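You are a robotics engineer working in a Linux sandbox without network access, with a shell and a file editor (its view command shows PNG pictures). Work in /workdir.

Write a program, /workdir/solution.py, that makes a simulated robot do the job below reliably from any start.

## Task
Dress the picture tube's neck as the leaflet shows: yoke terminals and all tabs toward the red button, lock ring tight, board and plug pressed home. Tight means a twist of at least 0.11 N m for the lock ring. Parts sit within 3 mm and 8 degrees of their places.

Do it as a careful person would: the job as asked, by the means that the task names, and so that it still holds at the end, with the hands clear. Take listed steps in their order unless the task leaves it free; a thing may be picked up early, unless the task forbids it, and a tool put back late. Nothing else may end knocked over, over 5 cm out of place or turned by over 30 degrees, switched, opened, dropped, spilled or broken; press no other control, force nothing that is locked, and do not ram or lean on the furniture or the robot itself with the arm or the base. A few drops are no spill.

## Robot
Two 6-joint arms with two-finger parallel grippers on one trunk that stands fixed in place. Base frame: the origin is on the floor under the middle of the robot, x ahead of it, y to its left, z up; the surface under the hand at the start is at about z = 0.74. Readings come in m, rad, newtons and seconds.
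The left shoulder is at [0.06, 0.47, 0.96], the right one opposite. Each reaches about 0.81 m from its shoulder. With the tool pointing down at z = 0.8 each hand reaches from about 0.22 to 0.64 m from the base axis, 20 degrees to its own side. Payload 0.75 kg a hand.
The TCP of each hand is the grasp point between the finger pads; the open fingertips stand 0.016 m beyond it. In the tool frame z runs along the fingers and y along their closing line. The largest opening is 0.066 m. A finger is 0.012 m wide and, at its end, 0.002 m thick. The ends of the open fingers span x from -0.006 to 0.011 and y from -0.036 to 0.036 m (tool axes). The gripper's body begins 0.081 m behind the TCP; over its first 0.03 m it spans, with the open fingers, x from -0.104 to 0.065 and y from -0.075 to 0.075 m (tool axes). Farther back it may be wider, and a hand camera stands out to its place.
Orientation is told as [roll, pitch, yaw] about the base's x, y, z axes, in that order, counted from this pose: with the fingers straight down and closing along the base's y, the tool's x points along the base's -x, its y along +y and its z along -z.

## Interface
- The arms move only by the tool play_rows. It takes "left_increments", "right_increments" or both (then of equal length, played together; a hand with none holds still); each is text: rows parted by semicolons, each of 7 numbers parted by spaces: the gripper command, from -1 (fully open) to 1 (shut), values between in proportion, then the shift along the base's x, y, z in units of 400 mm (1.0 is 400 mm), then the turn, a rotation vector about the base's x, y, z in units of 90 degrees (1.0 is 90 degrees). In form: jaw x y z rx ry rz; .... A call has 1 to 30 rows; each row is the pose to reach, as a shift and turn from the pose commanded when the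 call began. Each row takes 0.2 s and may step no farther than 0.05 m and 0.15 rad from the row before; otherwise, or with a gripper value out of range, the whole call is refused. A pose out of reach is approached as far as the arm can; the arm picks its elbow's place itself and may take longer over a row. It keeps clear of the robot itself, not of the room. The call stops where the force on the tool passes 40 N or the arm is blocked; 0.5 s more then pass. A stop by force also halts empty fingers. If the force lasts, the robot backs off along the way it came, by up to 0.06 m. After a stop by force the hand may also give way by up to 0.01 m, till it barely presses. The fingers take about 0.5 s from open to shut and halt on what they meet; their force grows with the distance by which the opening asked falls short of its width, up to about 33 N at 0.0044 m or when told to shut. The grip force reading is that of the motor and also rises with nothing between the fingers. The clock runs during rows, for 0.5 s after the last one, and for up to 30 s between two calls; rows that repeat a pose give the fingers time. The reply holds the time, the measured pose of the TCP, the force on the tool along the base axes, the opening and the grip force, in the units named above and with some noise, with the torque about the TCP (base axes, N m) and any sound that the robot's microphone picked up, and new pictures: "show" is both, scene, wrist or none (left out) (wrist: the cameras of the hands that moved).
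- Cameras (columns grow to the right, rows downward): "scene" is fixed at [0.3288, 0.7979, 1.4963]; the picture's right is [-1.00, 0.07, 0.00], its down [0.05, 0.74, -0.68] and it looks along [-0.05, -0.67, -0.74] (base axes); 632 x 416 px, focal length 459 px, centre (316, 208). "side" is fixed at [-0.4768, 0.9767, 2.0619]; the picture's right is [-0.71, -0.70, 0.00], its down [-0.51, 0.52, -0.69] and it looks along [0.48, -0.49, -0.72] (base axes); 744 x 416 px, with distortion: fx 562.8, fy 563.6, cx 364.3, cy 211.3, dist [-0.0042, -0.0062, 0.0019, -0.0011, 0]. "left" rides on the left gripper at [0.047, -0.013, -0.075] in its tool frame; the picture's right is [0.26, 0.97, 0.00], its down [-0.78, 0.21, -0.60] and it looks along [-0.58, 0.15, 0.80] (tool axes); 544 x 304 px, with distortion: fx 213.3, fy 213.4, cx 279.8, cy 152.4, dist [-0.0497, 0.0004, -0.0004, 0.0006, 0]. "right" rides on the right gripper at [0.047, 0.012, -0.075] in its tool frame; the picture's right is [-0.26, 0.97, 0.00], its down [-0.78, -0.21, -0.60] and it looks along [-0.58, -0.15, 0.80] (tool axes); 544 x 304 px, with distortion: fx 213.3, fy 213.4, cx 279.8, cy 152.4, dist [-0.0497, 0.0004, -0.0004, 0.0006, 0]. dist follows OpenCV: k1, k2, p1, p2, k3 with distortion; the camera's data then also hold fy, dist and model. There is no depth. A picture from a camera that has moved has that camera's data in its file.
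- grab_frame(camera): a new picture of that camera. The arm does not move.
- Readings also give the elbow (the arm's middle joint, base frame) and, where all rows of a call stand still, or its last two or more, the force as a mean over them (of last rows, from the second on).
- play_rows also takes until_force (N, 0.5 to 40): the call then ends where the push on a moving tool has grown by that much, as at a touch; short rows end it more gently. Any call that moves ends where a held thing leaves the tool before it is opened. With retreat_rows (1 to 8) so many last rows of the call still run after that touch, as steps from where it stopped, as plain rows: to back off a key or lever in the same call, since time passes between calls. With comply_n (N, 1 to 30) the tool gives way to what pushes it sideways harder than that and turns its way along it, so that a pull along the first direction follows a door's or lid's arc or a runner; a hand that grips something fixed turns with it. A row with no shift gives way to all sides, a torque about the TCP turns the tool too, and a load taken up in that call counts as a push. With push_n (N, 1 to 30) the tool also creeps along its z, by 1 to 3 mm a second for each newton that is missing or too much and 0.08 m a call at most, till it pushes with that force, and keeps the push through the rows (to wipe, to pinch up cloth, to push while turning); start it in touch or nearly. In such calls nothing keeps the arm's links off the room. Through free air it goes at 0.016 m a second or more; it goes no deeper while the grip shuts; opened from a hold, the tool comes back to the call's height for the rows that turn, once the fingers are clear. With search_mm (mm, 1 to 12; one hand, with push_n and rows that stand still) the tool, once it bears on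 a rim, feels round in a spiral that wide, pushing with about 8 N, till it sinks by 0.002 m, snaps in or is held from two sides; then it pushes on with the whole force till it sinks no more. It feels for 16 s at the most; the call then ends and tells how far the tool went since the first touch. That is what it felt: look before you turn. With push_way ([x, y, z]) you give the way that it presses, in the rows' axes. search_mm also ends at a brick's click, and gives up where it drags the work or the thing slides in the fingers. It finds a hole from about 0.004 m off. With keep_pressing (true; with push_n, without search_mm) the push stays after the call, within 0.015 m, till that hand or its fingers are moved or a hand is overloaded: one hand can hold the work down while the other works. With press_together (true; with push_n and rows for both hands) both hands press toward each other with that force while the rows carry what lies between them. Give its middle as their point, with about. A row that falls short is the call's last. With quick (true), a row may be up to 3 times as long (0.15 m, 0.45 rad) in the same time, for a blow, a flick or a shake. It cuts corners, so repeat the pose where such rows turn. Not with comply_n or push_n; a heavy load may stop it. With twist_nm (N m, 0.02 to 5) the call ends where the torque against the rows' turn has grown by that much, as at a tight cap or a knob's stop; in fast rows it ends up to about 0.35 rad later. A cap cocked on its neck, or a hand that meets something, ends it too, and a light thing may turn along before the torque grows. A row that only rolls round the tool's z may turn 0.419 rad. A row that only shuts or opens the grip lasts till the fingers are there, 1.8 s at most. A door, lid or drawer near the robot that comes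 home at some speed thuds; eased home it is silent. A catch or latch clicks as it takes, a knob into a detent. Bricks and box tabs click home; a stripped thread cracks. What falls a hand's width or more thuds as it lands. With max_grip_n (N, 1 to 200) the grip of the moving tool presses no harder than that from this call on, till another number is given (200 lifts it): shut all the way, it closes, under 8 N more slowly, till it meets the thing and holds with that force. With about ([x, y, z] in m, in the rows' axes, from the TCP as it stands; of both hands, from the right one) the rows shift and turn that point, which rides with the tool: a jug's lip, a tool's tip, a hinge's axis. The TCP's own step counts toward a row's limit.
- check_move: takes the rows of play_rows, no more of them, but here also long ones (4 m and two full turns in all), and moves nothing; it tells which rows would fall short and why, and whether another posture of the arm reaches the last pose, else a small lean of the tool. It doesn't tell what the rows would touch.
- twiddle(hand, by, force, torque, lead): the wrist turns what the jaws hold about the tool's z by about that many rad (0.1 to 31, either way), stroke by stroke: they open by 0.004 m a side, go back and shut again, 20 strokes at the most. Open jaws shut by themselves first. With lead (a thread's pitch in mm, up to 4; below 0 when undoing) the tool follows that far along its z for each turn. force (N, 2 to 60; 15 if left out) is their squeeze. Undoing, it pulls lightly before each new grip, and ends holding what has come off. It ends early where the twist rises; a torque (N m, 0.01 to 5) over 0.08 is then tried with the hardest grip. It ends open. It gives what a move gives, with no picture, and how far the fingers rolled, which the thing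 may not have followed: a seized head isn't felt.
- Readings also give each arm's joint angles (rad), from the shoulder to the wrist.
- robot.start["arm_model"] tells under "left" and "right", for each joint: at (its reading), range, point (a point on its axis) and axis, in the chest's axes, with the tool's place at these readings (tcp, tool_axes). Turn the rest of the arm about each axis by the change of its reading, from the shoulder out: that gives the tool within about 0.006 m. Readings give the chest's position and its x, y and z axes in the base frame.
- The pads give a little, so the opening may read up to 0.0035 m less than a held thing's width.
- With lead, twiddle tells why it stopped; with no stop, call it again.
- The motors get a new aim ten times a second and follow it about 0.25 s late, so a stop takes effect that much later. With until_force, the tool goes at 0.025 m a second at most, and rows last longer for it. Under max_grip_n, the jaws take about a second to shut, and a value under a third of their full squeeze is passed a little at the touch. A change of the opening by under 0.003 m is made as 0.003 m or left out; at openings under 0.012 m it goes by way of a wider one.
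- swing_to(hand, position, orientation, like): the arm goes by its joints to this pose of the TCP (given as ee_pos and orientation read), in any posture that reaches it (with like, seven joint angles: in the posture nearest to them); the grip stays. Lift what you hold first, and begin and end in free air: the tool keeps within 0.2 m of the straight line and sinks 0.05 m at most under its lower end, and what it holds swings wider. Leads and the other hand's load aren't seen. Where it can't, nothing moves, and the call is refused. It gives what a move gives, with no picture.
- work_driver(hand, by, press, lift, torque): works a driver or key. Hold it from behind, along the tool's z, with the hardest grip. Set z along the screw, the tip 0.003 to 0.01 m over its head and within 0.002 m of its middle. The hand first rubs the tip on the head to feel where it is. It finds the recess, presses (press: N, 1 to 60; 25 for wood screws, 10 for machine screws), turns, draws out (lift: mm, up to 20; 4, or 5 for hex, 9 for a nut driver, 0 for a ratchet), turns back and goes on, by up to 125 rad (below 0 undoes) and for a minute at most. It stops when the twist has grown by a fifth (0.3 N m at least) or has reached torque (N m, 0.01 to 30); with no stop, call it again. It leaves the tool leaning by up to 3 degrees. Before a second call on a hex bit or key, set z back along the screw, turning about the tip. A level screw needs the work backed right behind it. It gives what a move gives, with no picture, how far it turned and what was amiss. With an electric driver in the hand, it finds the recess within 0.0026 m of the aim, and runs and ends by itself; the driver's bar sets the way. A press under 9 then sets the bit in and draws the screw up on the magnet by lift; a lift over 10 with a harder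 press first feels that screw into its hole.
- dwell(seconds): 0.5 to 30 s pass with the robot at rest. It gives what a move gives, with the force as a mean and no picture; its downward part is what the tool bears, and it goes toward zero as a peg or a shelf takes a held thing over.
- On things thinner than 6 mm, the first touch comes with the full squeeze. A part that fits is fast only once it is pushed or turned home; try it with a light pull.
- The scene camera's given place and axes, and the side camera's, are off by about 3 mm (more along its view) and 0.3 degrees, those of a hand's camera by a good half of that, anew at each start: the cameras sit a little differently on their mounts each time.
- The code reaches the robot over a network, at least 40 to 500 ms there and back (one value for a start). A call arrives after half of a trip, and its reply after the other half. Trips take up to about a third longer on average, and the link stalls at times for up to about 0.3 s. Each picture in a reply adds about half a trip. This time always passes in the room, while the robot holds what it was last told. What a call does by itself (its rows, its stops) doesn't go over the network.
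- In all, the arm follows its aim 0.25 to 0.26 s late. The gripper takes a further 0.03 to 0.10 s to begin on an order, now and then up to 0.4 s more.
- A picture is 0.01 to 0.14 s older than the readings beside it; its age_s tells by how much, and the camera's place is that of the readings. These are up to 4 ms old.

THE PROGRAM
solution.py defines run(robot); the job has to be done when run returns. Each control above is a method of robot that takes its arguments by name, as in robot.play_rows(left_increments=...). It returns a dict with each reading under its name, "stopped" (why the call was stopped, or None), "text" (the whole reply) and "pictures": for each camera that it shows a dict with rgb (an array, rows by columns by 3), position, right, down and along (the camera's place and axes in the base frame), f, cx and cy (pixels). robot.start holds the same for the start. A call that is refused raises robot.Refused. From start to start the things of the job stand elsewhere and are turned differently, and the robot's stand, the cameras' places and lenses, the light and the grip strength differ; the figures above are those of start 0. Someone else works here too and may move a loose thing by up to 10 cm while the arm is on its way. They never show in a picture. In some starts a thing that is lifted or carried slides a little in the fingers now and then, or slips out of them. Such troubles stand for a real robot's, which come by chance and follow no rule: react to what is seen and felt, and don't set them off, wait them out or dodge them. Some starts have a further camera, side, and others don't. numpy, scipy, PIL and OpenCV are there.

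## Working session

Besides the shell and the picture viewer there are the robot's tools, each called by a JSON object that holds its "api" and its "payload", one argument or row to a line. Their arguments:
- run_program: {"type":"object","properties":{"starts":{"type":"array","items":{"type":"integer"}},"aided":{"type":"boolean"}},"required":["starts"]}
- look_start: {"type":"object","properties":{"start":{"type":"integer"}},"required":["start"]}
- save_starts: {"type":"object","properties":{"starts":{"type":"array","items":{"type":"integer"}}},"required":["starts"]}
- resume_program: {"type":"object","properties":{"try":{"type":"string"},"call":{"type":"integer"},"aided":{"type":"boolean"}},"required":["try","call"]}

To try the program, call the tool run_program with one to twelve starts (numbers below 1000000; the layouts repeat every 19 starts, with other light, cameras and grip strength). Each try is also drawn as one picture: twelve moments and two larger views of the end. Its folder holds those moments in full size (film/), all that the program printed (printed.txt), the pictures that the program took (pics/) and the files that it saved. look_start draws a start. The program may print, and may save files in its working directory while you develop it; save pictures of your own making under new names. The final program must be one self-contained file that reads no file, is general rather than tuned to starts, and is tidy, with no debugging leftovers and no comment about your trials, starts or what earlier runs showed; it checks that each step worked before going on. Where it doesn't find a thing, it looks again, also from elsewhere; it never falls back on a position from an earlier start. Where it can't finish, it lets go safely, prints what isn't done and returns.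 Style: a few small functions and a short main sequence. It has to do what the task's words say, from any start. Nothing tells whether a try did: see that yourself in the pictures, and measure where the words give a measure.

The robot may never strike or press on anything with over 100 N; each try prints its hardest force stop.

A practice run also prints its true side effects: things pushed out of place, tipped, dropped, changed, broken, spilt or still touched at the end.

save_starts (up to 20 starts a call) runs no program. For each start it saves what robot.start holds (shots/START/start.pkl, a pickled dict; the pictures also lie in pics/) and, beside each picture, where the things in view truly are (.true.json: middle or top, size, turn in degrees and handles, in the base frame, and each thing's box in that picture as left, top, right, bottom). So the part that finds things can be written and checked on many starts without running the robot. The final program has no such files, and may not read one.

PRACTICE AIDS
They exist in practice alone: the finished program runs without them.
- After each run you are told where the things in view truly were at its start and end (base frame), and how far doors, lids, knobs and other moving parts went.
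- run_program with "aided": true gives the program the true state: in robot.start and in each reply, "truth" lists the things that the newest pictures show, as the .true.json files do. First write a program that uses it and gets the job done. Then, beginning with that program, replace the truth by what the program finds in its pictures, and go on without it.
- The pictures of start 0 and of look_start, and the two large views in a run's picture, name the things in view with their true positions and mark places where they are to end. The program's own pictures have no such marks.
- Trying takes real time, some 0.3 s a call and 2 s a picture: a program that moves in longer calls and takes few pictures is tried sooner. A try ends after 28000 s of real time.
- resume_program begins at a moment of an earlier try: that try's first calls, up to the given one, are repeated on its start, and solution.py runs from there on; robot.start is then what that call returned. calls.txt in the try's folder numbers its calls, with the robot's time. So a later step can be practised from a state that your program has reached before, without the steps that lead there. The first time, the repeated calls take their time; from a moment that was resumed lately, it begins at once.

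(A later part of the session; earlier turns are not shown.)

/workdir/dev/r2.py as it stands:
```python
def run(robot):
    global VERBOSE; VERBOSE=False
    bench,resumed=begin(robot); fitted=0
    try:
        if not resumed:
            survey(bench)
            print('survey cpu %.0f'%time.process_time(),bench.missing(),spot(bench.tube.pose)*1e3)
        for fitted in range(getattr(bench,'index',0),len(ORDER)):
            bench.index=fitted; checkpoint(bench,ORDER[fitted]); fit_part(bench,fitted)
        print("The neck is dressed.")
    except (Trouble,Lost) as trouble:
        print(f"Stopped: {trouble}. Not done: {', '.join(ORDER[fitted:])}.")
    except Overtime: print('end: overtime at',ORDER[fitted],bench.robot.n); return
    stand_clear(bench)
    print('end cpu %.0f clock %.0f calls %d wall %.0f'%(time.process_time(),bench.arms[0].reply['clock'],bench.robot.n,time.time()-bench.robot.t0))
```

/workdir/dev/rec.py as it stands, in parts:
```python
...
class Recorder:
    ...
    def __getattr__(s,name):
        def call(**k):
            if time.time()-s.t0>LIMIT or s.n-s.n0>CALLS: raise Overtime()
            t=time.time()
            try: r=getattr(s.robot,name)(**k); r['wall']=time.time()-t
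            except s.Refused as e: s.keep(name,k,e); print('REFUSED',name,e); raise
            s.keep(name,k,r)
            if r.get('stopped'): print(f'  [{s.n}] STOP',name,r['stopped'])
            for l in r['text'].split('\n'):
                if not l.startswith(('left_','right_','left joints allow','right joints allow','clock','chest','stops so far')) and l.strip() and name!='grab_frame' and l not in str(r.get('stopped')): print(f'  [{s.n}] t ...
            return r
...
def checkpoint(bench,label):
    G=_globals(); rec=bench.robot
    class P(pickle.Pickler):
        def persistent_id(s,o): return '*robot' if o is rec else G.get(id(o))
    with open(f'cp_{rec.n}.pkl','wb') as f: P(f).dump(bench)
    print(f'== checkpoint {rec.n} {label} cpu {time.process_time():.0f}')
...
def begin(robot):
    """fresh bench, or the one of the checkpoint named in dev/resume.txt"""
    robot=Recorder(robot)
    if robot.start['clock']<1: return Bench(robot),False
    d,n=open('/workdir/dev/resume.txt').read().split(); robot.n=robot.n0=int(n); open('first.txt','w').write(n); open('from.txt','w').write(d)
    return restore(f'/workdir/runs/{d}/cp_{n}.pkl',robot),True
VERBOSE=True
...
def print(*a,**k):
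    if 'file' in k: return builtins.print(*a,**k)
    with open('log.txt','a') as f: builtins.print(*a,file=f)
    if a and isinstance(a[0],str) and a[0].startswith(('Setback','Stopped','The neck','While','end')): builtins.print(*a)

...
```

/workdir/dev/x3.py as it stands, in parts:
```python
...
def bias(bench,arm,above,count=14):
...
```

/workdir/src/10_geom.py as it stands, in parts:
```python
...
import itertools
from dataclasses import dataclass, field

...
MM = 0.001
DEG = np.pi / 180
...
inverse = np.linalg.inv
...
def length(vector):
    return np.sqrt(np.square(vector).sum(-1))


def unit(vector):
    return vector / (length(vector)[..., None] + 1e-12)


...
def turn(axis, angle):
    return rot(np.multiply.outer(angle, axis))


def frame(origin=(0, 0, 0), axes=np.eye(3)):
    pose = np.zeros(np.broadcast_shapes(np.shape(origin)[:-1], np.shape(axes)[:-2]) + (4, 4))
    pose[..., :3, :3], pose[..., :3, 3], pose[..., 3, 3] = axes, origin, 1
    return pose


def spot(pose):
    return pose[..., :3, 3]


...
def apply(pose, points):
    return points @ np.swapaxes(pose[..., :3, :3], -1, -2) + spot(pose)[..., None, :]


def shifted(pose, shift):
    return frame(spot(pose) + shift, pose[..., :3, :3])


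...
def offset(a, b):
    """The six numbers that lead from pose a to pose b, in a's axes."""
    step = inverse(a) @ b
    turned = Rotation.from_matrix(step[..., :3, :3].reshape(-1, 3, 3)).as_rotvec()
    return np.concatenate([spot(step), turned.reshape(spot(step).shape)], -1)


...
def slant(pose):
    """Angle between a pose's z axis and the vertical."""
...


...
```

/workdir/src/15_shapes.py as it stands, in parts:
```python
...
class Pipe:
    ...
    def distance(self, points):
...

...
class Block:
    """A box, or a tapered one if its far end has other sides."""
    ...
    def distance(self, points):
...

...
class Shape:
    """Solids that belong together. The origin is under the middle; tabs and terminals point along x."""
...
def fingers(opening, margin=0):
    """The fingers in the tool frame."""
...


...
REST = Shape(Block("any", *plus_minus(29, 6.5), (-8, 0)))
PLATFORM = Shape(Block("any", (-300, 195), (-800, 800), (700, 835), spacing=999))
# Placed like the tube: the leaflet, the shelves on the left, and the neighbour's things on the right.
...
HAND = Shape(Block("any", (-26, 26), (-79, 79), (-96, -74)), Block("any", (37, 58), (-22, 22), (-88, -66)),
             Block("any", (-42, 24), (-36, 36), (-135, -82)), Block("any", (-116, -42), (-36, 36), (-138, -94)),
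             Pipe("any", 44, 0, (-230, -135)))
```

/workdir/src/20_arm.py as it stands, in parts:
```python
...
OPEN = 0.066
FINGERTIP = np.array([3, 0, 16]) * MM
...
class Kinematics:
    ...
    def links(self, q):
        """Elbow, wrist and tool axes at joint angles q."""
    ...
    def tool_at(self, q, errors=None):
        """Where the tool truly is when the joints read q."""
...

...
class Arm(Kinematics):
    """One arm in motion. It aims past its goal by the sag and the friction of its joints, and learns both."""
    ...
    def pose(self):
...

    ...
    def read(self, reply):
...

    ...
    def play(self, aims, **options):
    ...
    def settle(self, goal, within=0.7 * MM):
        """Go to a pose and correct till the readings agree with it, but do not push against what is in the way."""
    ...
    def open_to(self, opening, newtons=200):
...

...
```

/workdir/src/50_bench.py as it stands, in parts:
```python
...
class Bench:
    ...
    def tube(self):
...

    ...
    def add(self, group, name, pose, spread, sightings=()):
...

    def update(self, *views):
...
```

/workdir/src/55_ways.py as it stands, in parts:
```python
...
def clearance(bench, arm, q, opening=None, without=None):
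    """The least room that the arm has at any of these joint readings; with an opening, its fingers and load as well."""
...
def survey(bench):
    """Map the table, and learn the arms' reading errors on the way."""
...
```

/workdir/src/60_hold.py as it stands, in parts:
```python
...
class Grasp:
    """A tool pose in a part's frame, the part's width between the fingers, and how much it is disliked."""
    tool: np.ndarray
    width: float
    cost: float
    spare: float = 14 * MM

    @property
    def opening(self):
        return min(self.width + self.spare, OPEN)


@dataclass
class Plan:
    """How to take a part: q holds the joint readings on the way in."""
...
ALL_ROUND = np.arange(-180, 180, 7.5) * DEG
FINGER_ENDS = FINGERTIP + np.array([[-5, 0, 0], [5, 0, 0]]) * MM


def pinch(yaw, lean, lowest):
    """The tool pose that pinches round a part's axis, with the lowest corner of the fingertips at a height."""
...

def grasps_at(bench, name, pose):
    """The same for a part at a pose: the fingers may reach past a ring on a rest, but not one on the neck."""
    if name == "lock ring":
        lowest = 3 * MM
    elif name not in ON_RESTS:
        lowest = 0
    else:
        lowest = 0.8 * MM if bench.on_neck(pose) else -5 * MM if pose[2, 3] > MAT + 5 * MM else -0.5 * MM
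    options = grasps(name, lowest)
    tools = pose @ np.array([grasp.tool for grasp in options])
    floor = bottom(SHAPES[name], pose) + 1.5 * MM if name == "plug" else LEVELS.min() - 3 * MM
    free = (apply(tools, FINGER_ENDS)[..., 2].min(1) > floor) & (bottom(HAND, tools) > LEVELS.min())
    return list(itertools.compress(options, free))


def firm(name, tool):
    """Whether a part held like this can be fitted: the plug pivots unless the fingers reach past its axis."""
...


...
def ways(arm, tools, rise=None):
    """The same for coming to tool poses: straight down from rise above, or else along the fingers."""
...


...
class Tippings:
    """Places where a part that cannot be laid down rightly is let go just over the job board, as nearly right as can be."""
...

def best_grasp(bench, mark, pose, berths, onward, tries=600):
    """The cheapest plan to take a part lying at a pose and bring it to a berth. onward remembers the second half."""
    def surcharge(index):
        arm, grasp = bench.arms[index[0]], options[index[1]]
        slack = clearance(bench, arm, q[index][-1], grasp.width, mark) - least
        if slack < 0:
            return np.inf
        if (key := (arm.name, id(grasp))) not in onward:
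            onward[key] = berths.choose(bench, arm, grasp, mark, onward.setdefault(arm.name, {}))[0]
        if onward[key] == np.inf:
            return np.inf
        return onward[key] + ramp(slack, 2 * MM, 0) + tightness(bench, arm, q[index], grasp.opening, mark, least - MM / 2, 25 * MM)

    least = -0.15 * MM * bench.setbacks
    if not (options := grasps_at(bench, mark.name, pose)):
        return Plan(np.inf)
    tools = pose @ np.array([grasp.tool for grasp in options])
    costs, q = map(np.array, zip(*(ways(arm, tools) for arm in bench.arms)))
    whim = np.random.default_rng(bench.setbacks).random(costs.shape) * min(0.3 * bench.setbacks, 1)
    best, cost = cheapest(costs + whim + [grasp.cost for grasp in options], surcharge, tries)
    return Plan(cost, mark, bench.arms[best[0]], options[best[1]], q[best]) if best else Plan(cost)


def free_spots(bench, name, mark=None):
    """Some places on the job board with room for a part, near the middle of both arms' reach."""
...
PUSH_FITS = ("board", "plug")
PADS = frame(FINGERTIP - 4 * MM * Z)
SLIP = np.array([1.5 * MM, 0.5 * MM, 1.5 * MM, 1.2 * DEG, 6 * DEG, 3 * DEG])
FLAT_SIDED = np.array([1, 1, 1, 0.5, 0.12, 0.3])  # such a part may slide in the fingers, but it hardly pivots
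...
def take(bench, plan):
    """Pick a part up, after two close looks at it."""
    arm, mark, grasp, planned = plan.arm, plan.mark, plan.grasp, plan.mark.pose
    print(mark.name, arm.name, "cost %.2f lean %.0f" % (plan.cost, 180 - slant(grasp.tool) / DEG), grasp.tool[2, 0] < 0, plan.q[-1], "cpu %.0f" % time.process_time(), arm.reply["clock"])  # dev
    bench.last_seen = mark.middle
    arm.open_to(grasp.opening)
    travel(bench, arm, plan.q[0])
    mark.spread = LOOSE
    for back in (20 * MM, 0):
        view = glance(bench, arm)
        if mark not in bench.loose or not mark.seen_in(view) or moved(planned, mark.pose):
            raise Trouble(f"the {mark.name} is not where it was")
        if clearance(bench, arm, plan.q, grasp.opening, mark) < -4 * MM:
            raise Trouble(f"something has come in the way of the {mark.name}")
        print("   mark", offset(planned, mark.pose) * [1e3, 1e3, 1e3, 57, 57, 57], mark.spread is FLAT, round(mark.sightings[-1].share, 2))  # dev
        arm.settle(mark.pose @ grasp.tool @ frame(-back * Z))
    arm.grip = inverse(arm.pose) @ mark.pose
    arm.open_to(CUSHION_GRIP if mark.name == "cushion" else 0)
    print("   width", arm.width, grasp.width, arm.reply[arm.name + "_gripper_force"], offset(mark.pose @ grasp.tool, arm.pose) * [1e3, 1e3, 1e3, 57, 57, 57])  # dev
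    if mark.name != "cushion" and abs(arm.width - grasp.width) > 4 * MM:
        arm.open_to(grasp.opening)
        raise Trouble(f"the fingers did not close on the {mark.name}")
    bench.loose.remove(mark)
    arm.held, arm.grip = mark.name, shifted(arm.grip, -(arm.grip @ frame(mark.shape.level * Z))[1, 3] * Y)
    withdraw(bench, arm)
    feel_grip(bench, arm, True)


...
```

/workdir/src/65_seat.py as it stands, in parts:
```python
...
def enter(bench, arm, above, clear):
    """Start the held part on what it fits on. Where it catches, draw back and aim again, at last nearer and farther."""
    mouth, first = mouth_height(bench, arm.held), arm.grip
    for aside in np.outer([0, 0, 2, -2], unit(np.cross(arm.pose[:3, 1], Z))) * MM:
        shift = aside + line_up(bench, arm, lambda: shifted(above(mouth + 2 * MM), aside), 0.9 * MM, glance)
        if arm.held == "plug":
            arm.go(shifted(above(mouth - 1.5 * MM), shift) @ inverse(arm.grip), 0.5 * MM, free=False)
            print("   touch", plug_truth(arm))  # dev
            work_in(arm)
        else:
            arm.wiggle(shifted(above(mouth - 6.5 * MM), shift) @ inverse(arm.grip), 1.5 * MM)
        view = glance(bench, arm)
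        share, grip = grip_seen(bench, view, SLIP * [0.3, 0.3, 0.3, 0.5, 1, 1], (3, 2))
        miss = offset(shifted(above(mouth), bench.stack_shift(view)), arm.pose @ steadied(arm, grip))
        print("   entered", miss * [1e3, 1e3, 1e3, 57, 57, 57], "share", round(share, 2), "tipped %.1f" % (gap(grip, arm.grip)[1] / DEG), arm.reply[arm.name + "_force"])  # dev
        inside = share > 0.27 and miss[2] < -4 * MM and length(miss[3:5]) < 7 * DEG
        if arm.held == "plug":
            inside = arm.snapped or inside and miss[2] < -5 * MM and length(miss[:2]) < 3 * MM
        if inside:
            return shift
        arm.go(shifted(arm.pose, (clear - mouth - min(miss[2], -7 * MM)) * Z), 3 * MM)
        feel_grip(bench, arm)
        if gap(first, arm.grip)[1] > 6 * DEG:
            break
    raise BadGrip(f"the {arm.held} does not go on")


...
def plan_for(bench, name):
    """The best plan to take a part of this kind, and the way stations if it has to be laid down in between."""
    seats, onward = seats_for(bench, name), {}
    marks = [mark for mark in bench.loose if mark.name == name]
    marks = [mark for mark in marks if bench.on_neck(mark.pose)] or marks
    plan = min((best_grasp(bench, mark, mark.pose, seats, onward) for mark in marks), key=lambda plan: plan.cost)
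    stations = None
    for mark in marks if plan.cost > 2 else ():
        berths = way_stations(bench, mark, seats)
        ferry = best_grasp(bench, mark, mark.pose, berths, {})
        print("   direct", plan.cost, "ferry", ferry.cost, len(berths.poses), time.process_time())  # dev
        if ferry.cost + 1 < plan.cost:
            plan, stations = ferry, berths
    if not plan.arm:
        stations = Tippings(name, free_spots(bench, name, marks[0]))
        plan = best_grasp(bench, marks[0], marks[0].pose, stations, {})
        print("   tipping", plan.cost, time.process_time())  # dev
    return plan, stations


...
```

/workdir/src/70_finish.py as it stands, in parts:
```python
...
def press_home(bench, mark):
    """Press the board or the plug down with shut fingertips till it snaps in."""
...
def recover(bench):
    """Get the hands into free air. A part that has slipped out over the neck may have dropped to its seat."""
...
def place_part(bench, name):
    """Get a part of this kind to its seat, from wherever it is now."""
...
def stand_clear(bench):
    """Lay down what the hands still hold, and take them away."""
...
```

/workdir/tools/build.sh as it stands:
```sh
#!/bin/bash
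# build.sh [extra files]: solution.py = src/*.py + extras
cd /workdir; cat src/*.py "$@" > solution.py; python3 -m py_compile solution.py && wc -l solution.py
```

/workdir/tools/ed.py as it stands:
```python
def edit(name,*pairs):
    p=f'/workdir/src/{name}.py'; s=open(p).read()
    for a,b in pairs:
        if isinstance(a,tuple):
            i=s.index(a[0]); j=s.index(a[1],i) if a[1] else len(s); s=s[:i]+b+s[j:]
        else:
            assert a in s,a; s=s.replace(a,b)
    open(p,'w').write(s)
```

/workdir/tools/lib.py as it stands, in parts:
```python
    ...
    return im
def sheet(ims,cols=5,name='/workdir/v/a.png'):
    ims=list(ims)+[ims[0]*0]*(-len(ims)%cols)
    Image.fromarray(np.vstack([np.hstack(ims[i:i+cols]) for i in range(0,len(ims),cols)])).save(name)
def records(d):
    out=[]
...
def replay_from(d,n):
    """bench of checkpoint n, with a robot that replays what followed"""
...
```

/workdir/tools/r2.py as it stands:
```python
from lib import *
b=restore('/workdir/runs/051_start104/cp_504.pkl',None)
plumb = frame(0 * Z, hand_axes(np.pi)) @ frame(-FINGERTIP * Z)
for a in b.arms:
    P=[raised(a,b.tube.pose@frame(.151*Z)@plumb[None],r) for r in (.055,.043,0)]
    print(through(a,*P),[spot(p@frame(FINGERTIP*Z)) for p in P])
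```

```bash
cd /workdir; awk '/checkpoint .* plug/{f=1} f' runs/059_start181/log.txt | cut -c1-150 | head -12; grep -n "examined plug" runs/059_start181/log.txt | head -1; grep -n "examined plug" runs/058_start162/log.txt | cut -c1-120; n=$(grep "checkpoint .* plug" runs/059_start181/log.txt | awk '{print $3}'); echo $n; ls runs/059_start181/pics | tail -8; cat tools/pic.py
```

```text
== checkpoint 707 plug cpu 190
   direct inf ferry inf 48 213.893692604
   tipping inf 215.62302487
Setback: no way is found to bring the plug to the neck.
   examined plug [ 239.58 -368.06  752.44] slant 105 [np.float64(0.75), np.float64(0.95), np.float64(0.82)]
   direct inf ferry inf 48 257.403321424
   tipping inf 259.038326791
Setback: no way is found to bring the plug to the neck.
   examined plug [ 239.45 -367.93  752.15] slant 105 [np.float64(0.8), np.float64(0.91), np.float64(0.81)]
   direct inf ferry inf 48 289.303301376
   tipping inf 290.273530876
Setback: no way is found to bring the plug to the neck.
10:   examined plug [ 241.98 -366.07  752.58] slant 107 [np.float64(0.88), np.float64(0.95), np.float64(0.72)]
10:   examined plug [ 242.03 -367.03  751.74] slant 106 [np.float64(0.76), np.float64(0.95), np.float64(0.77)]
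707
854_right.json
854_right.png
859_right.json
859_right.png
862_right.json
862_right.png
866_right.json
866_right.png
"""pic.py run cols scale [l,t,r,b] call...: the pictures of these calls (or a-b), turned by 180 degrees"""
from lib import *
a=sys.argv[1:]; d=a[0]; cols=int(a[1]); s=float(a[2]); a=a[3:]; crop=None
if ',' in a[0]: crop=list(map(int,a[0].split(','))); a=a[1:]
want=[i for x in a for i in (range(int(x.split('-')[0]),int(x.split('-')[1])+1) if '-' in x else [int(x)])]
first=int(open(f'/workdir/runs/{d}/first.txt').read()) if os.path.exists(f'/workdir/runs/{d}/first.txt') else 0
ims=[]
for i,(n,k,r) in enumerate(records(d),first):
    if i in want and not isinstance(r,str):
        for c,p in decoded(r)['pictures'].items():
            im=p['rgb'] if c in('scene','side') else p['rgb'][::-1,::-1]
            im=cv2.resize(im,(544,304))
            if crop: im=im[crop[1]:crop[3],crop[0]:crop[2]]
            im=(255*(im/255)**.75).astype(np.uint8)
            ims.append(label(cv2.resize(im,None,fx=s,fy=s,interpolation=cv2.INTER_CUBIC),f'{i} {c}'))
sheet(ims,cols)
```

```bash
cd /workdir/tools; python3 - <<'EOF'
from lib import *
b=replay_from('059_start181',707)
m=[m for m in b.loose if m.name=='plug'][0]
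print(m.pose, [ (spot(p)*1e3).round() for s,p in b.fixtures])
print(spot(b.tube.pose)*1e3)
opts=grasps_at(b,'plug',m.pose); print(len(opts))
tools=m.pose@np.array([g.tool for g in opts])
arm=b.arms[1]
c,q=ways(arm,tools); print('reachable',np.isfinite(c).sum())
rows=[]
for i in np.flatnonzero(np.isfinite(c)):
    g=opts[i]
    rows.append((clearance(b,arm,q[i][-1],g.width,m)*1e3,clearance(b,arm,q[i],g.opening,m)*1e3,clearance(b,arm,q[i],None,m)*1e3,c[i],g.cost,g.width*1e3,g.spare*1e3,180-slant(g.tool)/DEG,180-slant(tools[i])/DEG,firm('plug',g.tool)))
rows=np.array(rows); o=np.argsort(-np.minimum(np.minimum(rows[:,0],rows[:,1]+.5),rows[:,2]-3)); print(rows[o[:12]])
R=records('059_start181')
print([i for i,(n,k,r) in enumerate(R) if n=='grab_frame' and i>707][:6])
EOF
```

```text
(no output)
```

```bash
cd /workdir/tools; echo "print=builtins.print" >> lib.py; cat log.txt; rm log.txt
```

```text
[[ 0.    0.72  0.69  0.24]
 [ 0.41  0.63 -0.66 -0.37]
 [-0.91  0.28 -0.29  0.75]
 [ 0.    0.    0.    1.  ]] [array([0., 0., 0.]), array([288., 238., 756.]), array([289., 313., 756.]), array([ 284., -238.,  756.]), array([ 368., -314.,  756.]), array([ 283., -313.,  756.]), array([ 369., -239.,  756.]), array([ 453., -280.,  748.]), array([288., 157., 756.]), array([ 285., -163.,  756.]), array([374., 312., 756.])]
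[373.84  -4.34 748.11]
247
reachable 109
[[ 2.91  2.91  2.91  0.    2.66 20.    6.   67.5  43.01  0.  ]
 [ 1.87  1.87  1.87  0.    1.46 20.    6.   67.5  43.01  1.  ]
 [ 0.59  0.59  0.59  0.    1.25 20.    6.   67.5  43.01  1.  ]
 [ 0.14  0.14  0.14  0.    2.16 20.    7.   67.5  43.01  0.  ]
 [ 0.14  0.14  0.14  0.    1.66 20.   14.   67.5  43.01  0.  ]
 [-0.9  -0.9  -0.9   0.    0.46 20.   14.   67.5  43.01  1.  ]
 [-0.9  -0.9  -0.9   0.    0.96 20.    7.   67.5  43.01  1.  ]
 [-1.55 -1.55 -1.55  0.    0.25 20.   14.   67.5  43.01  1.  ]
 [-1.55 -1.55 -1.55  0.    0.75 20.    7.   67.5  43.01  1.  ]
 [-5.64 -5.64 -5.64  0.    2.77 20.    6.   75.   36.31  0.  ]
 [-6.34 -6.34 -6.34  0.    1.57 20.    6.   75.   36.31  1.  ]
 [-6.78 -6.78 -6.78  0.    1.36 20.    6.   75.   36.31  1.  ]]
[710, 713, 717, 721, 724, 728]
```

```bash
cd /workdir/tools; python3 pic.py 059_start181 2 1.3 710 713 717; python3 - <<'EOF'
from lib import *
a=Image.open('/workdir/v/a.png'); s=Image.open('/workdir/start0/pics/000_side.png').resize((707,395)); a.paste(s,(707,395)); a.save('/workdir/v/a.png')
b=replay_from('059_start181',707)
m=[m for m in b.loose if m.name=='plug'][0]
opts=grasps_at(b,'plug',m.pose)
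tools=m.pose@np.array([g.tool for g in opts])
arm=b.arms[1]
c,q=ways(arm,tools)
seen=set()
for i in np.flatnonzero(np.isfinite(c)):
    g=opts[i]; key=(round(180-slant(g.tool)/DEG),round(g.width*1e3),round(180-slant(tools[i])/DEG))
    if key in seen or abs(g.cost-np.round(g.cost,9))>1: continue
    seen.add(key)
    T=arm.tool_at(q[i][-1]); H=apply(T,HAND.points); F=apply(T,fingers(g.opening).points); e,w,_=arm.links(q[i][-1]); A=np.linspace(e,w,8)
    print(key,'hand-platform %.0f'%(PLATFORM.distance(frame(),H).min()*1e3),'fingers-platform %.0f'%(PLATFORM.distance(frame(),F).min()*1e3),'arm %.0f'%(PLATFORM.distance(frame(),A).min()*1e3-42),'hand floor %.0f'%((H[:,2].min()-.74)*1e3),'all %.0f'%(clearance(b,arm,q[i][-1],g.width,m)*1e3),T[:3,2],T[:3,0])
EOF
```

```text
(68, 20, 43) hand-platform 2 fingers-platform 16 arm 71 hand floor 9 all 0 [-0.26  0.63 -0.73] [-0.64  0.45  0.62]
(75, 20, 36) hand-platform -6 fingers-platform 9 arm 52 hand floor 29 all -8 [-0.18  0.57 -0.81] [-0.67  0.53  0.52]
(83, 20, 30) hand-platform -15 fingers-platform 2 arm 61 hand floor 49 all -17 [-0.09  0.49 -0.87] [-0.69  0.6   0.41]
(90, 20, 24) hand-platform -16 fingers-platform -5 arm 72 hand floor 64 all -18 [ 0.    0.41 -0.91] [-0.69  0.66  0.29]
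(98, 20, 19) hand-platform -18 fingers-platform -12 arm 79 hand floor 70 all -20 [ 0.09  0.32 -0.94] [-0.69  0.71  0.17]
(135, 20, 32) hand-platform -39 fingers-platform -35 arm 60 hand floor 52 all -41 [ 0.49 -0.18 -0.85] [-0.49  0.76 -0.44]
(143, 20, 38) hand-platform -47 fingers-platform -37 arm 46 hand floor 41 all -49 [ 0.55 -0.28 -0.79] [-0.42  0.73 -0.55]
(150, 20, 45) hand-platform -56 fingers-platform -38 arm 30 hand floor 29 all -58 [ 0.6  -0.37 -0.71] [-0.34  0.68 -0.64]
(158, 20, 52) hand-platform -67 fingers-platform -39 arm 10 hand floor 16 all -69 [ 0.64 -0.45 -0.62] [-0.26  0.63 -0.73]
(165, 20, 59) hand-platform -67 fingers-platform -38 arm -11 hand floor 4 all -69 [ 0.67 -0.53 -0.52] [-0.18  0.57 -0.81]
```

View /workdir/v/a.png

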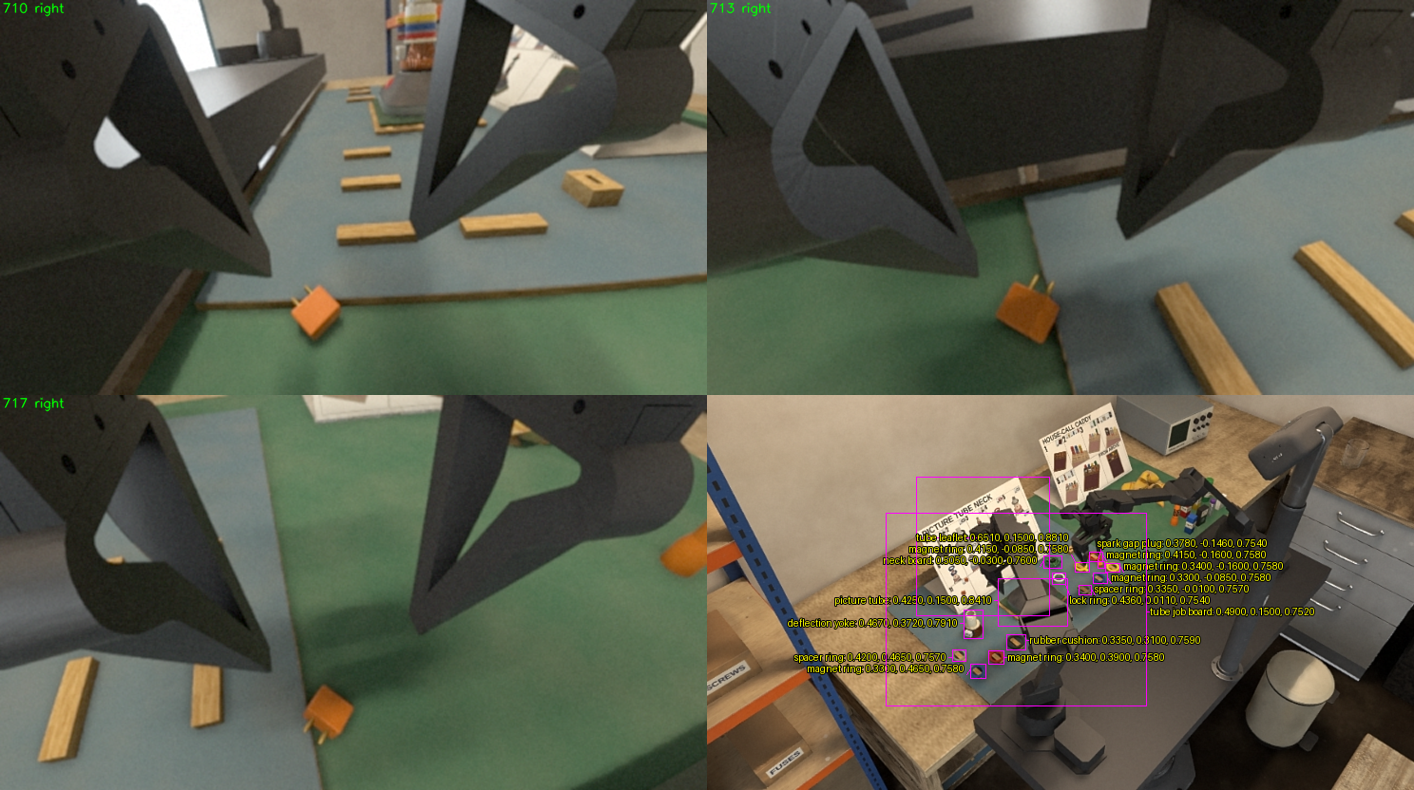

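```bash
cd /workdir; grep -n -B14 -A6 "^Setback" runs/059_start177/log.txt | sed 's/  */ /g' | cut -c1-150; echo; grep -n -B26 -A14 "^Setback" runs/059_start186/log.txt | sed 's/  */ /g' | cut -c1-150
```

```text
107- entered [-0.91 -1.36 -3.72 -0.72 -0.74 -0.01] share 0.81 tipped 1.0 [2.3, 3.5, 2.9]
108- grip [0.9 0.89] 2 0.89 [ 0. -0. 0. 0. 0. 0.] 0.0434
109- miss [ 0.2 0.02 0.7 0.1 -0.06 -0.03] shift [ 0.22 -0.17 0.14]
110- entered [ 0.78 0.18 -6.75 -0.36 3.7 -0.81] share 0.78 tipped 3.6 [-0.4, -0.5, -1.1]
111- down [ 0.91 -0.38 -1.01 0.07 -0.11 -0.28] 7.3 [-1.6, -1.8, -1.4]
112- seated [-0.25 0.14 0.26] tilt 1.4 spin -6.2 [0.89 0.97]
113- seated [-0.37 0.18 -0.31] tilt 1.1 spin -2.0 [0.89 0.97 0.89]
114-== checkpoint 356 blue ring cpu 165
115-blue ring left cost 0.42 lean 0 False [ 0.64 0.27 2.41 -0.05 0.46 -2.53] cpu 166 528.9
116- mark [-0.04 0.02 0.15 -0.09 0.49 0.09] True 0.91
117- mark [-0.01 -0.03 0.02 -0. 0.02 0.09] True 0.9
118- width 0.0434 0.045 30.4 [ 0.85 0.22 -0.36 -0.16 0.25 0. ]
119- grip [0.95] 1 0.95 [-0.16 0.2 -1.28 -1.94 0.32 0.04] 0.0434
120- examined blue ring [281.49 158.48 756.32] slant 0 [np.float64(0.8), np.float64(0.88), np.float64(0.9)]
121:Setback: the blue ring cannot be set down as it is held.
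122- examined blue ring [281.46 158.61 756.33] slant 0 [np.float64(0.79), np.float64(0.9), np.float64(0.9)]
123-blue ring left cost 0.54 lean 8 True [ 1.02 0.46 2.01 -0.26 0.6 1.17] cpu 194 829.3
124- mark [-0.02 -0.1 -0.1 -0.04 0. -0.12] True 0.93
125- mark [-0.05 -0.15 -0.27 0.1 -0.07 -0.1 ] True 0.87
126- width 0.0434 0.045 30.1 [ 0.81 1.5 0.06 -0.35 0.08 -0.58]
127- grip [0.91] 1 0.91 [ 0.24 -0.08 -0.57 -1. 0.74 0.18] 0.0434

176-board right cost 1.02 lean 45 True [ 0.5 0.92 1.3 1.05 0.83 -1.76] cpu 180 1256.0
177- mark [-0.14 -0.02 -0.39 -0.4 0.05 -0.17] True 0.79
178- mark [ 0.03 -0.1 -0.97 -0.34 -0.29 -0.22] True 0.73
179- width 0.0448 0.046 32.7 [-0.46 -0.49 -0.16 0.06 -0.05 -0.17]
180- grip [0.54 0.1 0.36 0.36 0.49] 5 0.54 [-0.84 -0.43 0.68 0.54 -1.86 -0.84] 0.0448
181- grip [0.62 0.17 0.42 0.31 0.56] 5 0.62 [-0.12 -0.71 0.65 0.59 -0.59 0.29] 0.0448
182- miss [ 0.32 -1.11 -1.14 -0.31 0.3 -0.58] shift [-0.04 -1.62 0.76]
183- miss [-0.21 -2.66 -0.66 -0.27 0.13 -0.25] shift [-0.11 -1.51 0.69]
184- miss [-0.77 0.12 -1.05 0.18 -0.07 0.07] shift [-1.02 -2.01 0.44]
185- entered [-0.65 -0.7 -2.9 -1.2 0.53 -0.58] share 0.49 tipped 0.4 [8.5, 12.4, 1.7]
186- grip [0.48 0.15 0.15 0.49 0.48] 5 0.48 [-0.65 -0.26 1.43 0.67 -0.3 0.27] 0.0448
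187- miss [-0.7 -1.2 -0.66 0.22 -0.18 0.2 ] shift [-0.65 -2.07 1.39]
188- miss [ 1.02 3.63 0.36 0.36 -0.08 0.07] shift [-0.18 0.44 -0.02]
189- miss [-1.17 -0.88 -0.48 0.05 0.1 0.27] shift [-0.6 -1.25 0.6 ]
190- entered [-0.85 -0.47 0.05 -0.85 0.09 -0.73] share 0.49 tipped 0.4 [-5.3, -5.4, 0.2]
191- grip [0.5 0.16 0.2 0.35 0.52] 5 0.5 [-0.14 -0.06 -0.04 0.34 0.27 0.21] 0.0448
192- miss [-1.67 -1.33 -0.11 -0.18 0.12 -0.2 ] shift [-0.71 -0.84 0.32]
193- miss [-0.95 0.06 -0.22 -0.11 -0.21 -0.01] shift [-0.64 -0.58 0.13]
194- entered [-2.36 -1.91 -2.25 -0.22 0.45 -0.51] share 0.48 tipped 0.3 [4.1, 5.1, 1.7]
195- grip [0.51 0.15 0.19 0.53 0.48] 5 0.51 [-1.05 -0.1 1.91 0.72 -0.44 0.46] 0.0448
196- miss [-1.03 -1.25 -0.75 0.05 -0.26 -0.07] shift [-0.29 -0.72 0.09]
197- miss [ 0.24 0.31 -0.41 0.22 0.26 0.24] shift [-0.56 -0.86 0.2 ]
198- entered [-2.08 -1.58 -0.71 -1.18 0.25 -0.68] share 0.5 tipped 0.2 [3.5, 4.9, 2.1]
199- grip [0.56 0.21 0.2 0.54 0.53] 5 0.56 [-0.89 -0.03 1.36 0.72 -0.15 0.43] 0.0448
200- pads [np.float64(-0.56), np.float64(1.69)]
201- examined board [266.64 0.37 748.81] slant 0 [np.float64(0.8), np.float64(0.71), np.float64(0.65)]
202:Setback: the board does not go on.
203- pads [np.float64(-0.52), np.float64(1.57)]
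204- examined board [266.63 0.35 748.55] slant 0 [np.float64(0.73), np.float64(0.73), np.float64(0.68)]
205-board left cost 0.26 lean 15 True [ 1.05 0.78 1.38 0.36 0.98 -1.67] cpu 226 1243.7
206- mark [-0.19 0.24 -0.27 0.38 0.17 -0.09] True 0.72
207- mark [-0.14 0.29 -0.53 0.32 -0.14 -0.13] True 0.68
208- width 0.0448 0.046 33.1 [-0.59 0.7 -0.68 -0.08 -0.19 -0.06]
209- grip [0.76] 1 0.76 [-0.6 0.21 1.21 0.86 -0.7 -0.19] 0.0448
210- grip [0.73] 1 0.73 [-0.81 -0.01 1.1 -0.22 -0.74 0.14] 0.0448
211- miss [ 1.17 2.34 1.31 0.44 -0.68 -0.18] shift [ 0.81 0.46 -0.48]
212- grip [0.72] 1 0.72 [-0.72 0.02 1.13 0.06 -0.06 0. ] 0.0448
213- miss [ 0.58 -0.88 -0.64 -0.14 -0.25 -0.18] shift [ 0.78 0.57 -0.48]
214- miss [ 0.69 0.58 1.19 0.18 0.05 -0.14] shift [ 0.87 0.48 -0.56]
215- entered [ 2.41 1.21 -4.62 -0.08 -0.75 -0.2 ] share 0.73 tipped 0.4 [-7.4, 6.8, -4.3]
216- down [ 1.69 0.94 1.95 0.19 -0.19 -0.14] -3.6 [2.3, -1.8, 1.2]
```

```bash
cd /workdir; grep board runs/059_start186/bias.txt | awk '{printf "%s %s %s %s %s | ", $1,$3,$4,$5,$6} END{print ""}'; python3 - <<'EOF'
import glob,numpy as np,collections
D=collections.defaultdict(list)
for f in sorted(glob.glob('/workdir/runs/05[389]_*/bias.txt')):
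    per=collections.defaultdict(list)
    last=None;k=0
    for l in open(f):
        w=l.split()
        if last is None or w[1]!=last[1] or int(w[0])-int(last[0])>25: k+=1
        per[w[1],k,w[2]].append([float(x) for x in w[3:6]]); last=w
    for (n,k,a),v in per.items(): D[n,a].append(np.mean(v,0))
np.set_printoptions(precision=2,suppress=True)
for k,v in sorted(D.items()): v=np.array(v); print(k,len(v),'mean',v.mean(0),'sd',v.std(0),'max',abs(v).max(0))
EOF
for d in runs/059_*; do echo -n "$d entered: "; awk '/checkpoint/{if(n!="")printf "%s:%d ",n,c; n=substr($4,1,3); c=0} /entered/{c++} END{printf "%s:%d\n",n,c}' $d/log.txt; done
```

```text
660 right 1.89 -1.33 -0.64 | 664 right 1.48 -0.93 0.34 | 670 right 1.77 -2.58 -0.05 | 673 right -0.62 -0.19 0.34 | 675 right 2.38 -1.61 -1.55 | 677 right 3.07 -1.47 -1.66 | 686 right 0.22 -1.65 0.34 | 688 right 1.71 -1.83 -0.48 | 691 right 1.14 -1.60 0.10 | 693 right 1.30 -1.95 0.17 | 697 right 1.14 -1.30 -0.11 | 705 right 0.73 -1.66 0.78 | 708 right 0.67 -1.97 0.66 | 710 right 1.42 -0.92 -0.07 | 714 right 1.03 -1.77 0.26 | 717 right 1.50 -1.44 0.59 | 720 right 1.11 -1.78 0.30 | 722 right 0.67 -0.81 -0.56 | 772 left 2.00 1.28 2.80 | 776 left 2.57 1.18 2.86 | 779 left 2.71 1.56 2.19 | 782 left 2.17 1.35 3.34 | 
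('blue_ring', 'left') 18 mean [-0.21 -0.09  0.35] sd [0.8  0.38 0.46] max [1.6  0.6  1.06]
('blue_ring', 'right') 7 mean [-0.11  0.07  0.08] sd [0.6  0.31 0.32] max [1.17 0.47 0.71]
('board', 'left') 8 mean [0.51 0.5  0.48] sd [1.2  0.79 1.04] max [2.36 2.08 2.8 ]
('board', 'right') 14 mean [ 0.45 -0.27  0.35] sd [0.75 0.55 0.82] max [1.58 1.49 2.69]
('cushion', 'left') 14 mean [-0.69 -0.21 11.75] sd [ 1.28  0.62 34.48] max [  3.09   1.21 135.81]
('lock_ring', 'left') 6 mean [ 0.44 -0.09  0.55] sd [0.48 0.65 0.53] max [1.19 0.92 1.25]
('lock_ring', 'right') 7 mean [0.06 0.28 0.37] sd [0.43 0.26 0.48] max [0.75 0.68 1.03]
('plug', 'left') 15 mean [ 0.11 -0.36 -1.05] sd [1.04 0.37 0.54] max [2.54 1.31 2.06]
('plug', 'right') 12 mean [ 0.33 -0.3  -0.26] sd [0.88 0.73 0.41] max [2.06 1.56 1.19]
('red_ring', 'left') 17 mean [-0.37  0.04  0.33] sd [0.81 0.49 0.42] max [1.93 1.15 0.91]
('red_ring', 'right') 11 mean [-0.27  0.16  0.54] sd [0.57 0.42 0.35] max [1.16 0.8  1.29]
('spacer', 'left') 22 mean [ 0.85  0.07 -0.52] sd [0.98 0.4  0.61] max [2.98 0.73 2.07]
('spacer', 'right') 6 mean [ 0.5   0.25 -0.78] sd [0.76 0.49 0.78] max [1.84 0.76 2.28]
('yellow_ring', 'left') 7 mean [-0.39 -0.19  0.5 ] sd [0.47 0.59 0.37] max [0.88 1.16 0.95]
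('yellow_ring', 'right') 15 mean [-0.25  0.19  0.61] sd [0.74 0.35 0.65] max [1.53 0.92 1.78]
runs/059_start172 entered: cus:0 yok:1 red:1 red:1 spa:1 blu:1 blu:1 spa:1 yel:1 yel:1 loc:1 boa:1 plu:1
runs/059_start173 entered: cus:0 yok:1 red:1 red:1 spa:1 blu:1 blu:1 spa:1 yel:1 yel:1 loc:1 boa:1 plu:3
runs/059_start176 entered: cus:0 yok:1 red:1 red:1 spa:1 blu:1 blu:1 spa:1 yel:1 yel:1 loc:1 boa:1 plu:1
runs/059_start177 entered: cus:0 yok:1 red:1 red:1 spa:1 blu:3 blu:1 spa:1 yel:1 yel:1 loc:1 boa:1 plu:1
runs/059_start180 entered: cus:0 yok:1 red:1 red:1 spa:1 blu:1 blu:1 spa:1 yel:1 yel:1 loc:1 boa:1 plu:1
runs/059_start181 entered: cus:0 yok:1 red:1 red:1 spa:1 blu:1 blu:1 spa:1 yel:1 yel:1 loc:1 boa:1 plu:0
runs/059_start183 entered: cus:0 yok:1 red:1 red:1 spa:1 blu:1 blu:1 spa:1 yel:1 yel:1 loc:1 boa:1 plu:1
runs/059_start185 entered: cus:0 yok:1 red:1 red:1 spa:1 blu:1 blu:1 spa:1 yel:1 yel:1 loc:1 boa:1 plu:1
runs/059_start186 entered: cus:0 yok:1 red:1 red:1 spa:1 blu:1 blu:1 spa:1 yel:1 yel:1 loc:1 boa:5 plu:1
```

```bash
cd /workdir; for d in runs/04[4-9]_* runs/05*; do f=$d/log.txt; [ -f $f ] || f=$d/printed.txt; r=$(grep -hE "slipped out|left the tool|not seen in the fingers" $f 2>/dev/null | sed 's/  */ /g' | cut -c1-70 | head -3 | tr '\n' '|'); [ -n "$r" ] && echo "$d $r"; done; ls -d runs/04[4-9]_* runs/05* | wc -l
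```

```text
runs/047_start0 Setback: the cushion is not seen in the fingers.|Setback: the cushion is not seen in the fingers.|Setback: the lock ring is not seen in the fingers.|
runs/048_start103 Setback: the cushion has slipped out of the fingers.|
runs/048_start104 Setback: the cushion has slipped out of the fingers.|
runs/049_start110 Stopped: the plug is not seen in the fingers.|
runs/052_start112  [753] STOP swing_to stopped (left hand): the held thing left the tool|Setback: the left arm was stopped: stopped (left hand): the held thing|
runs/052_start116 Setback: the cushion has slipped out of the fingers.|
runs/052_start123  [734] STOP swing_to stopped (right hand): the held thing left the too|Setback: the right arm was stopped: stopped (right hand): the held thi|
runs/053_start137 Setback: the cushion has slipped out of the fingers.|
58
```

```bash
cd /workdir; python3 - <<'EOF'
exec(open('/workdir/tools/ed.py').read())
edit('15_shapes',('(-300, 195), (-800, 800), (700, 835)','(-300, 192), (-800, 800), (700, 833)'))
edit('60_hold',
('''    """A tool pose in a part's frame, the part's width between the fingers, and how much it is disliked."""
    tool: np.ndarray
    width: float
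    cost: float
    spare: float = 14 * MM

''','''    """A tool pose in a part's frame, the part's width between the fingers, and how much it is disliked.
    The fingers may come in with a skew, and turn the part into line as they shut."""
    tool: np.ndarray
    width: float
    cost: float
    spare: float = 14 * MM
    skew: np.ndarray = field(default_factory=frame)

    @property
    def reach(self):
        return self.tool @ self.skew

'''),
('''def grasps_at(bench, name, pose):
    """The same for a part at a pose: the fingers may reach past a ring on a rest, but not one on the neck."""
''','''def grasps_at(bench, name, pose, askew):
    """The same for a part at a pose: the fingers may reach past a ring on a rest, but not one on the neck."""
'''),
('''    tools = pose @ np.array([grasp.tool for grasp in options])
    floor =''','''    if askew:
        options = options + [replace(grasp, cost=grasp.cost + 1, skew=skew)
                             for grasp in options if grasp.spare > 10 * MM for skew in SKEWS]
    tools = pose @ np.array([grasp.reach for grasp in options])
    floor ='''),
('def best_grasp(bench, mark, pose, berths, onward, tries=600):','def best_grasp(bench, mark, pose, berths, onward, tries=600, askew=False):'),
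('(key := (arm.name, id(grasp)))','(key := (arm.name, id(grasp.tool)))'),
('''grasps_at(bench, mark.name, pose)):
        return Plan(np.inf)
    tools = pose @ np.array([grasp.tool for grasp in options])''','''grasps_at(bench, mark.name, pose, askew)):
        return Plan(np.inf)
    tools = pose @ np.array([grasp.reach for grasp in options])'''),
('''        arm.settle(mark.pose @ grasp.tool @ frame(-back * Z))
    arm.grip = inverse(arm.pose) @ mark.pose''','''        arm.settle(mark.pose @ grasp.reach @ frame(-back * Z))
    arm.grip = grasp.skew @ inverse(arm.pose) @ mark.pose'''),
('offset(mark.pose @ grasp.tool, arm.pose)','offset(mark.pose @ grasp.reach, arm.pose)'),
('PADS = frame(FINGERTIP - 4 * MM * Z)\n',''),
('''np.array([[-5, 0, 0], [5, 0, 0]]) * MM
''','''np.array([[-5, 0, 0], [5, 0, 0]]) * MM
PADS = frame(FINGERTIP - 4 * MM * Z)
SKEWS = [PADS @ frame(0 * Z, turn(turn(Y, way) @ X, 20 * DEG)) @ inverse(PADS) for way in np.arange(8) * np.pi / 4]
'''))
edit('10_geom',('import dataclass, field','import dataclass, field, replace'))
edit('65_seat',("plan = best_grasp(bench, marks[0], marks[0].pose, stations, {})","plan = best_grasp(bench, marks[0], marks[0].pose, stations, {}, 1200, askew=name == \"plug\")"),
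('''    for aside in np.outer([0, 0, 2, -2], unit(np.cross(arm.pose[:3, 1], Z))) * MM:
''','''    for beyond, radius in np.array([(0, 1.5), (0, 2), (2, 2.3), (-2, 2.3)]) * MM:
        aside = beyond * unit(np.cross(arm.pose[:3, 1], Z))
'''),("@ inverse(arm.grip), 1.5 * MM)\n        view","@ inverse(arm.grip), radius)\n        view"))
EOF
cd tools; python3 - <<'EOF'
from lib import *
import sys
exec(open('/workdir/src/15_shapes.py').read().split('PLATFORM = ')[1].split('\n')[0].join(['P2=','']))
b=replay_from('059_start181',707)
m=[m for m in b.loose if m.name=='plug'][0]
P0=m.pose.copy()
for dx in (0,-10,-20,-25):
    m.pose=shifted(P0,dx*MM*X); t=time.time()
    st=Tippings('plug',free_spots(b,'plug',m)); 
    p=best_grasp(b,m,m.pose,st,{},1200,askew=True)
    print(dx,p.cost,p.grasp and (p.grasp.width,180-slant(p.grasp.tool)/DEG,offset(frame(),p.grasp.skew)[3:]/DEG,180-slant(m.pose@p.grasp.reach)/DEG),time.time()-t)
EOF
```

```text
0 1.501376266354551 (0.02, np.float64(67.50000000009695), array([-20.,   0.,   0.]), np.float64(38.3205512020192)) 3.3956453800201416
-10 1.6659694019318827 (0.02, np.float64(60.00000000010466), array([-20.,   0.,   0.]), np.float64(45.3596977877219)) 4.67774224281311
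-20 1.885706004323633 (0.02, np.float64(60.00000000010466), array([-20.,   0.,   0.]), np.float64(45.3596977877219)) 5.10778546333313
-25 2.282368488540823 (0.02, np.float64(60.00000000010466), array([-20.,   0.,   0.]), np.float64(45.3596977877219)) 4.84562873840332
```

```bash
cd /workdir; cat > dev/x10.py <<'EOF'
DROP={'left':0}
KEY={'yoke':'yoke','spacer':'spacer','cushion':'cushion','lock ring':'lock','board':'neck board','plug':'plug'}
def all_truth(robot):
    D={}
    for cam in ('scene','side'):
        try: r=robot.grab_frame(camera=cam)
        except robot.Refused: continue
        T=r.get('truth') or []; T=T['things'] if isinstance(T,dict) else T
        for t in T: D[t['name'],tuple(t['centre'])]=t
    return D
_swing=Arm.swing
def swing_drop(arm,q):
    if arm.held and DROP['left']>0 and abs(q-arm.q).max()>.1:
        rng=DROP['rng']
        if rng.random()<.55 or DROP['seen']>0:
            DROP['left']-=1; DROP['seen']=0
            _swing(arm,arm.q+(q-arm.q)*rng.uniform(.15,1)); before=all_truth(arm.robot); where=spot(arm.pose@arm.grip)
            jaw=arm.jaw; w=arm.width; held=arm.held
            arm.open_to(min(arm.width+25*MM,OPEN)); arm.play([arm.aim]*5); arm.jaw=jaw; arm.play([arm.aim]*4); arm.robot.dwell(seconds=3)
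            after=all_truth(arm.robot)
            print('DROPPED',held,'from',(where*1e3).round(),'->',[(k[0][:9],k[1],t['yaw'],t['tilt']) for k,t in after.items() if min([length(np.subtract(k[1],o[1])) for o in before if o[0]==k[0]] or [9])>.004 and not any(x in k[0] for x in ('torch','carton','cloth','leaflet'))])
            if held!='cushion': arm.reply=dict(arm.reply,stopped='the held thing left the tool'); return False
        else: DROP['seen']+=1
    return _swing(arm,q)
Arm.swing=swing_drop
def run(robot):
    global VERBOSE; VERBOSE=False
    bench,resumed=begin(robot); DROP['rng']=np.random.default_rng(int(robot.start['left_ee_pos'][0]*1e4)+int(os.getcwd().split('start')[-1]))
    LIST=['cushion','yoke','red ring','spacer','lock ring','board','plug']; result=[]
    try:
        if not resumed: survey(bench)
        for bench.index in range(getattr(bench,'index',0),len(LIST)):
            name=LIST[bench.index]; names=[m.name for m in bench.stack]
            if name in ('red ring','spacer','lock ring') and names[2:3]!=['yoke'] or name=='plug' and names[-1]!='board' or name=='yoke' and 'cushion' not in names: continue
            checkpoint(bench,name); DROP.update(left=0 if resumed else 1,seen=0); count=len(bench.stack); ok=False
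            try:
                for bench.setbacks in range(5):
                    try:
                        recover(bench)
                        if bench.setbacks==1: checkpoint(bench,'after drop')
                        if len(bench.stack)==count: place_part(bench,name)
                        if name in PUSH_FITS: press_home(bench,bench.stack[-1])
                        ok=True; break
                    except Trouble as t: print(f'  setback: {t}.')
            except Lost as t: print('  lost:',t)
            result.append((name,ok,bench.setbacks)); print('RESULT',result[-1])
            if resumed: break
            if not ok: stand_clear(bench)
    except (Trouble,Lost) as trouble: print(f"Stopped: {trouble}.")
    except Overtime: print('end: overtime',result); return
    stand_clear(bench); print('end',result)
EOF
cat > dev/big.py <<'EOF'
PLATFORM = Shape(Block("any", (-300, 205), (-800, 800), (700, 835), spacing=999))
EOF
tools/build.sh dev/rec.py dev/r2.py dev/big.py; echo "059_start181 707" > dev/resume.txt; awk '/checkpoint .* plug/{exit} /REFUSED/{n++} END{print n+0}' runs/059_start181/log.txt
```

```text
2267 solution.py
0
```

{"api": "resume_program", "payload": {
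  "try": "059_start181",
  "call": 707,
  "aided": true
}}

```text
start 181: the program ran to its end; ended at 1678 s after 149 calls; force stops 0; side effects: none; picture: runs/060_start181/film.png
truly, at the start (base frame, m): rubber cushion middle [0.285, 0.16, 0.759], turned -90.0 degrees; deflection yoke middle [0.375, 0.221, 0.791], turned 67.0 degrees; magnet ring middle [0.365, -0.31, 0.758], turned -90.0 degrees; magnet ring middle [0.29, 0.24, 0.758], turned 90.0 degrees; spacer ring middle [0.37, 0.315, 0.757], turned -90.0 degrees; magnet ring middle [0.28, -0.235, 0.758], turned -90.0 degrees; magnet ring middle [0.28, 0.315, 0.758], turned -90.0 degrees; spacer ring middle [0.285, -0.16, 0.757], turned -90.0 degrees; magnet ring middle [0.29, -0.31, 0.758], turned 90.0 degrees; magnet ring middle [0.365, -0.235, 0.758], turned -90.0 degrees; lock ring middle [0.261, -0.033, 0.754], turned 171.0 degrees; neck board middle [0.455, -0.18, 0.76], turned -90.0 degrees; spark gap plug middle [0.247, -0.367, 0.752], turned 42.0 degrees; picture tube middle [0.375, 0.0, 0.841], turned -90.0 degrees; tube job board middle [0.44, 0.0, 0.752], turned -90.0 degrees; tube leaflet middle [0.601, 0.0, 0.881], turned -90.0 degrees
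truly, at the end (base frame, m): rubber cushion middle [0.376, 0.0, 0.821], turned 28.0 degrees; deflection yoke middle [0.373, -0.001, 0.867], turned -89.0 degrees; magnet ring middle [0.37, -0.001, 0.864], turned -89.0 degrees; magnet ring middle [0.37, 0.0, 0.868], turned -90.0 degrees; spacer ring middle [0.375, -0.001, 0.882], turned 179.0 degrees; magnet ring middle [0.37, 0.0, 0.879], turned -91.0 degrees; magnet ring middle [0.37, 0.0, 0.875], turned -91.0 degrees; spacer ring middle [0.375, 0.0, 0.871], turned 90.0 degrees; magnet ring middle [0.369, -0.001, 0.886], turned -92.0 degrees; magnet ring middle [0.369, -0.001, 0.89], turned -92.0 degrees; lock ring middle [0.375, -0.001, 0.898], turned 22.0 degrees; neck board middle [0.375, 0.0, 0.935], turned -90.0 degrees; spark gap plug middle [0.375, 0.0, 0.952], turned 90.0 degrees; pocket torch middle [0.285, -0.685, 0.787], turned -86.0 degrees; valve carton middle [0.215, -0.685, 0.778], turned -86.0 degrees
Setback: the right arm does not get to its place.
Setback: the right arm does not get to its place.
Setback: the right arm does not get to its place.
The neck is dressed.
end cpu 191 clock 657 calls 856 wall 401
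```

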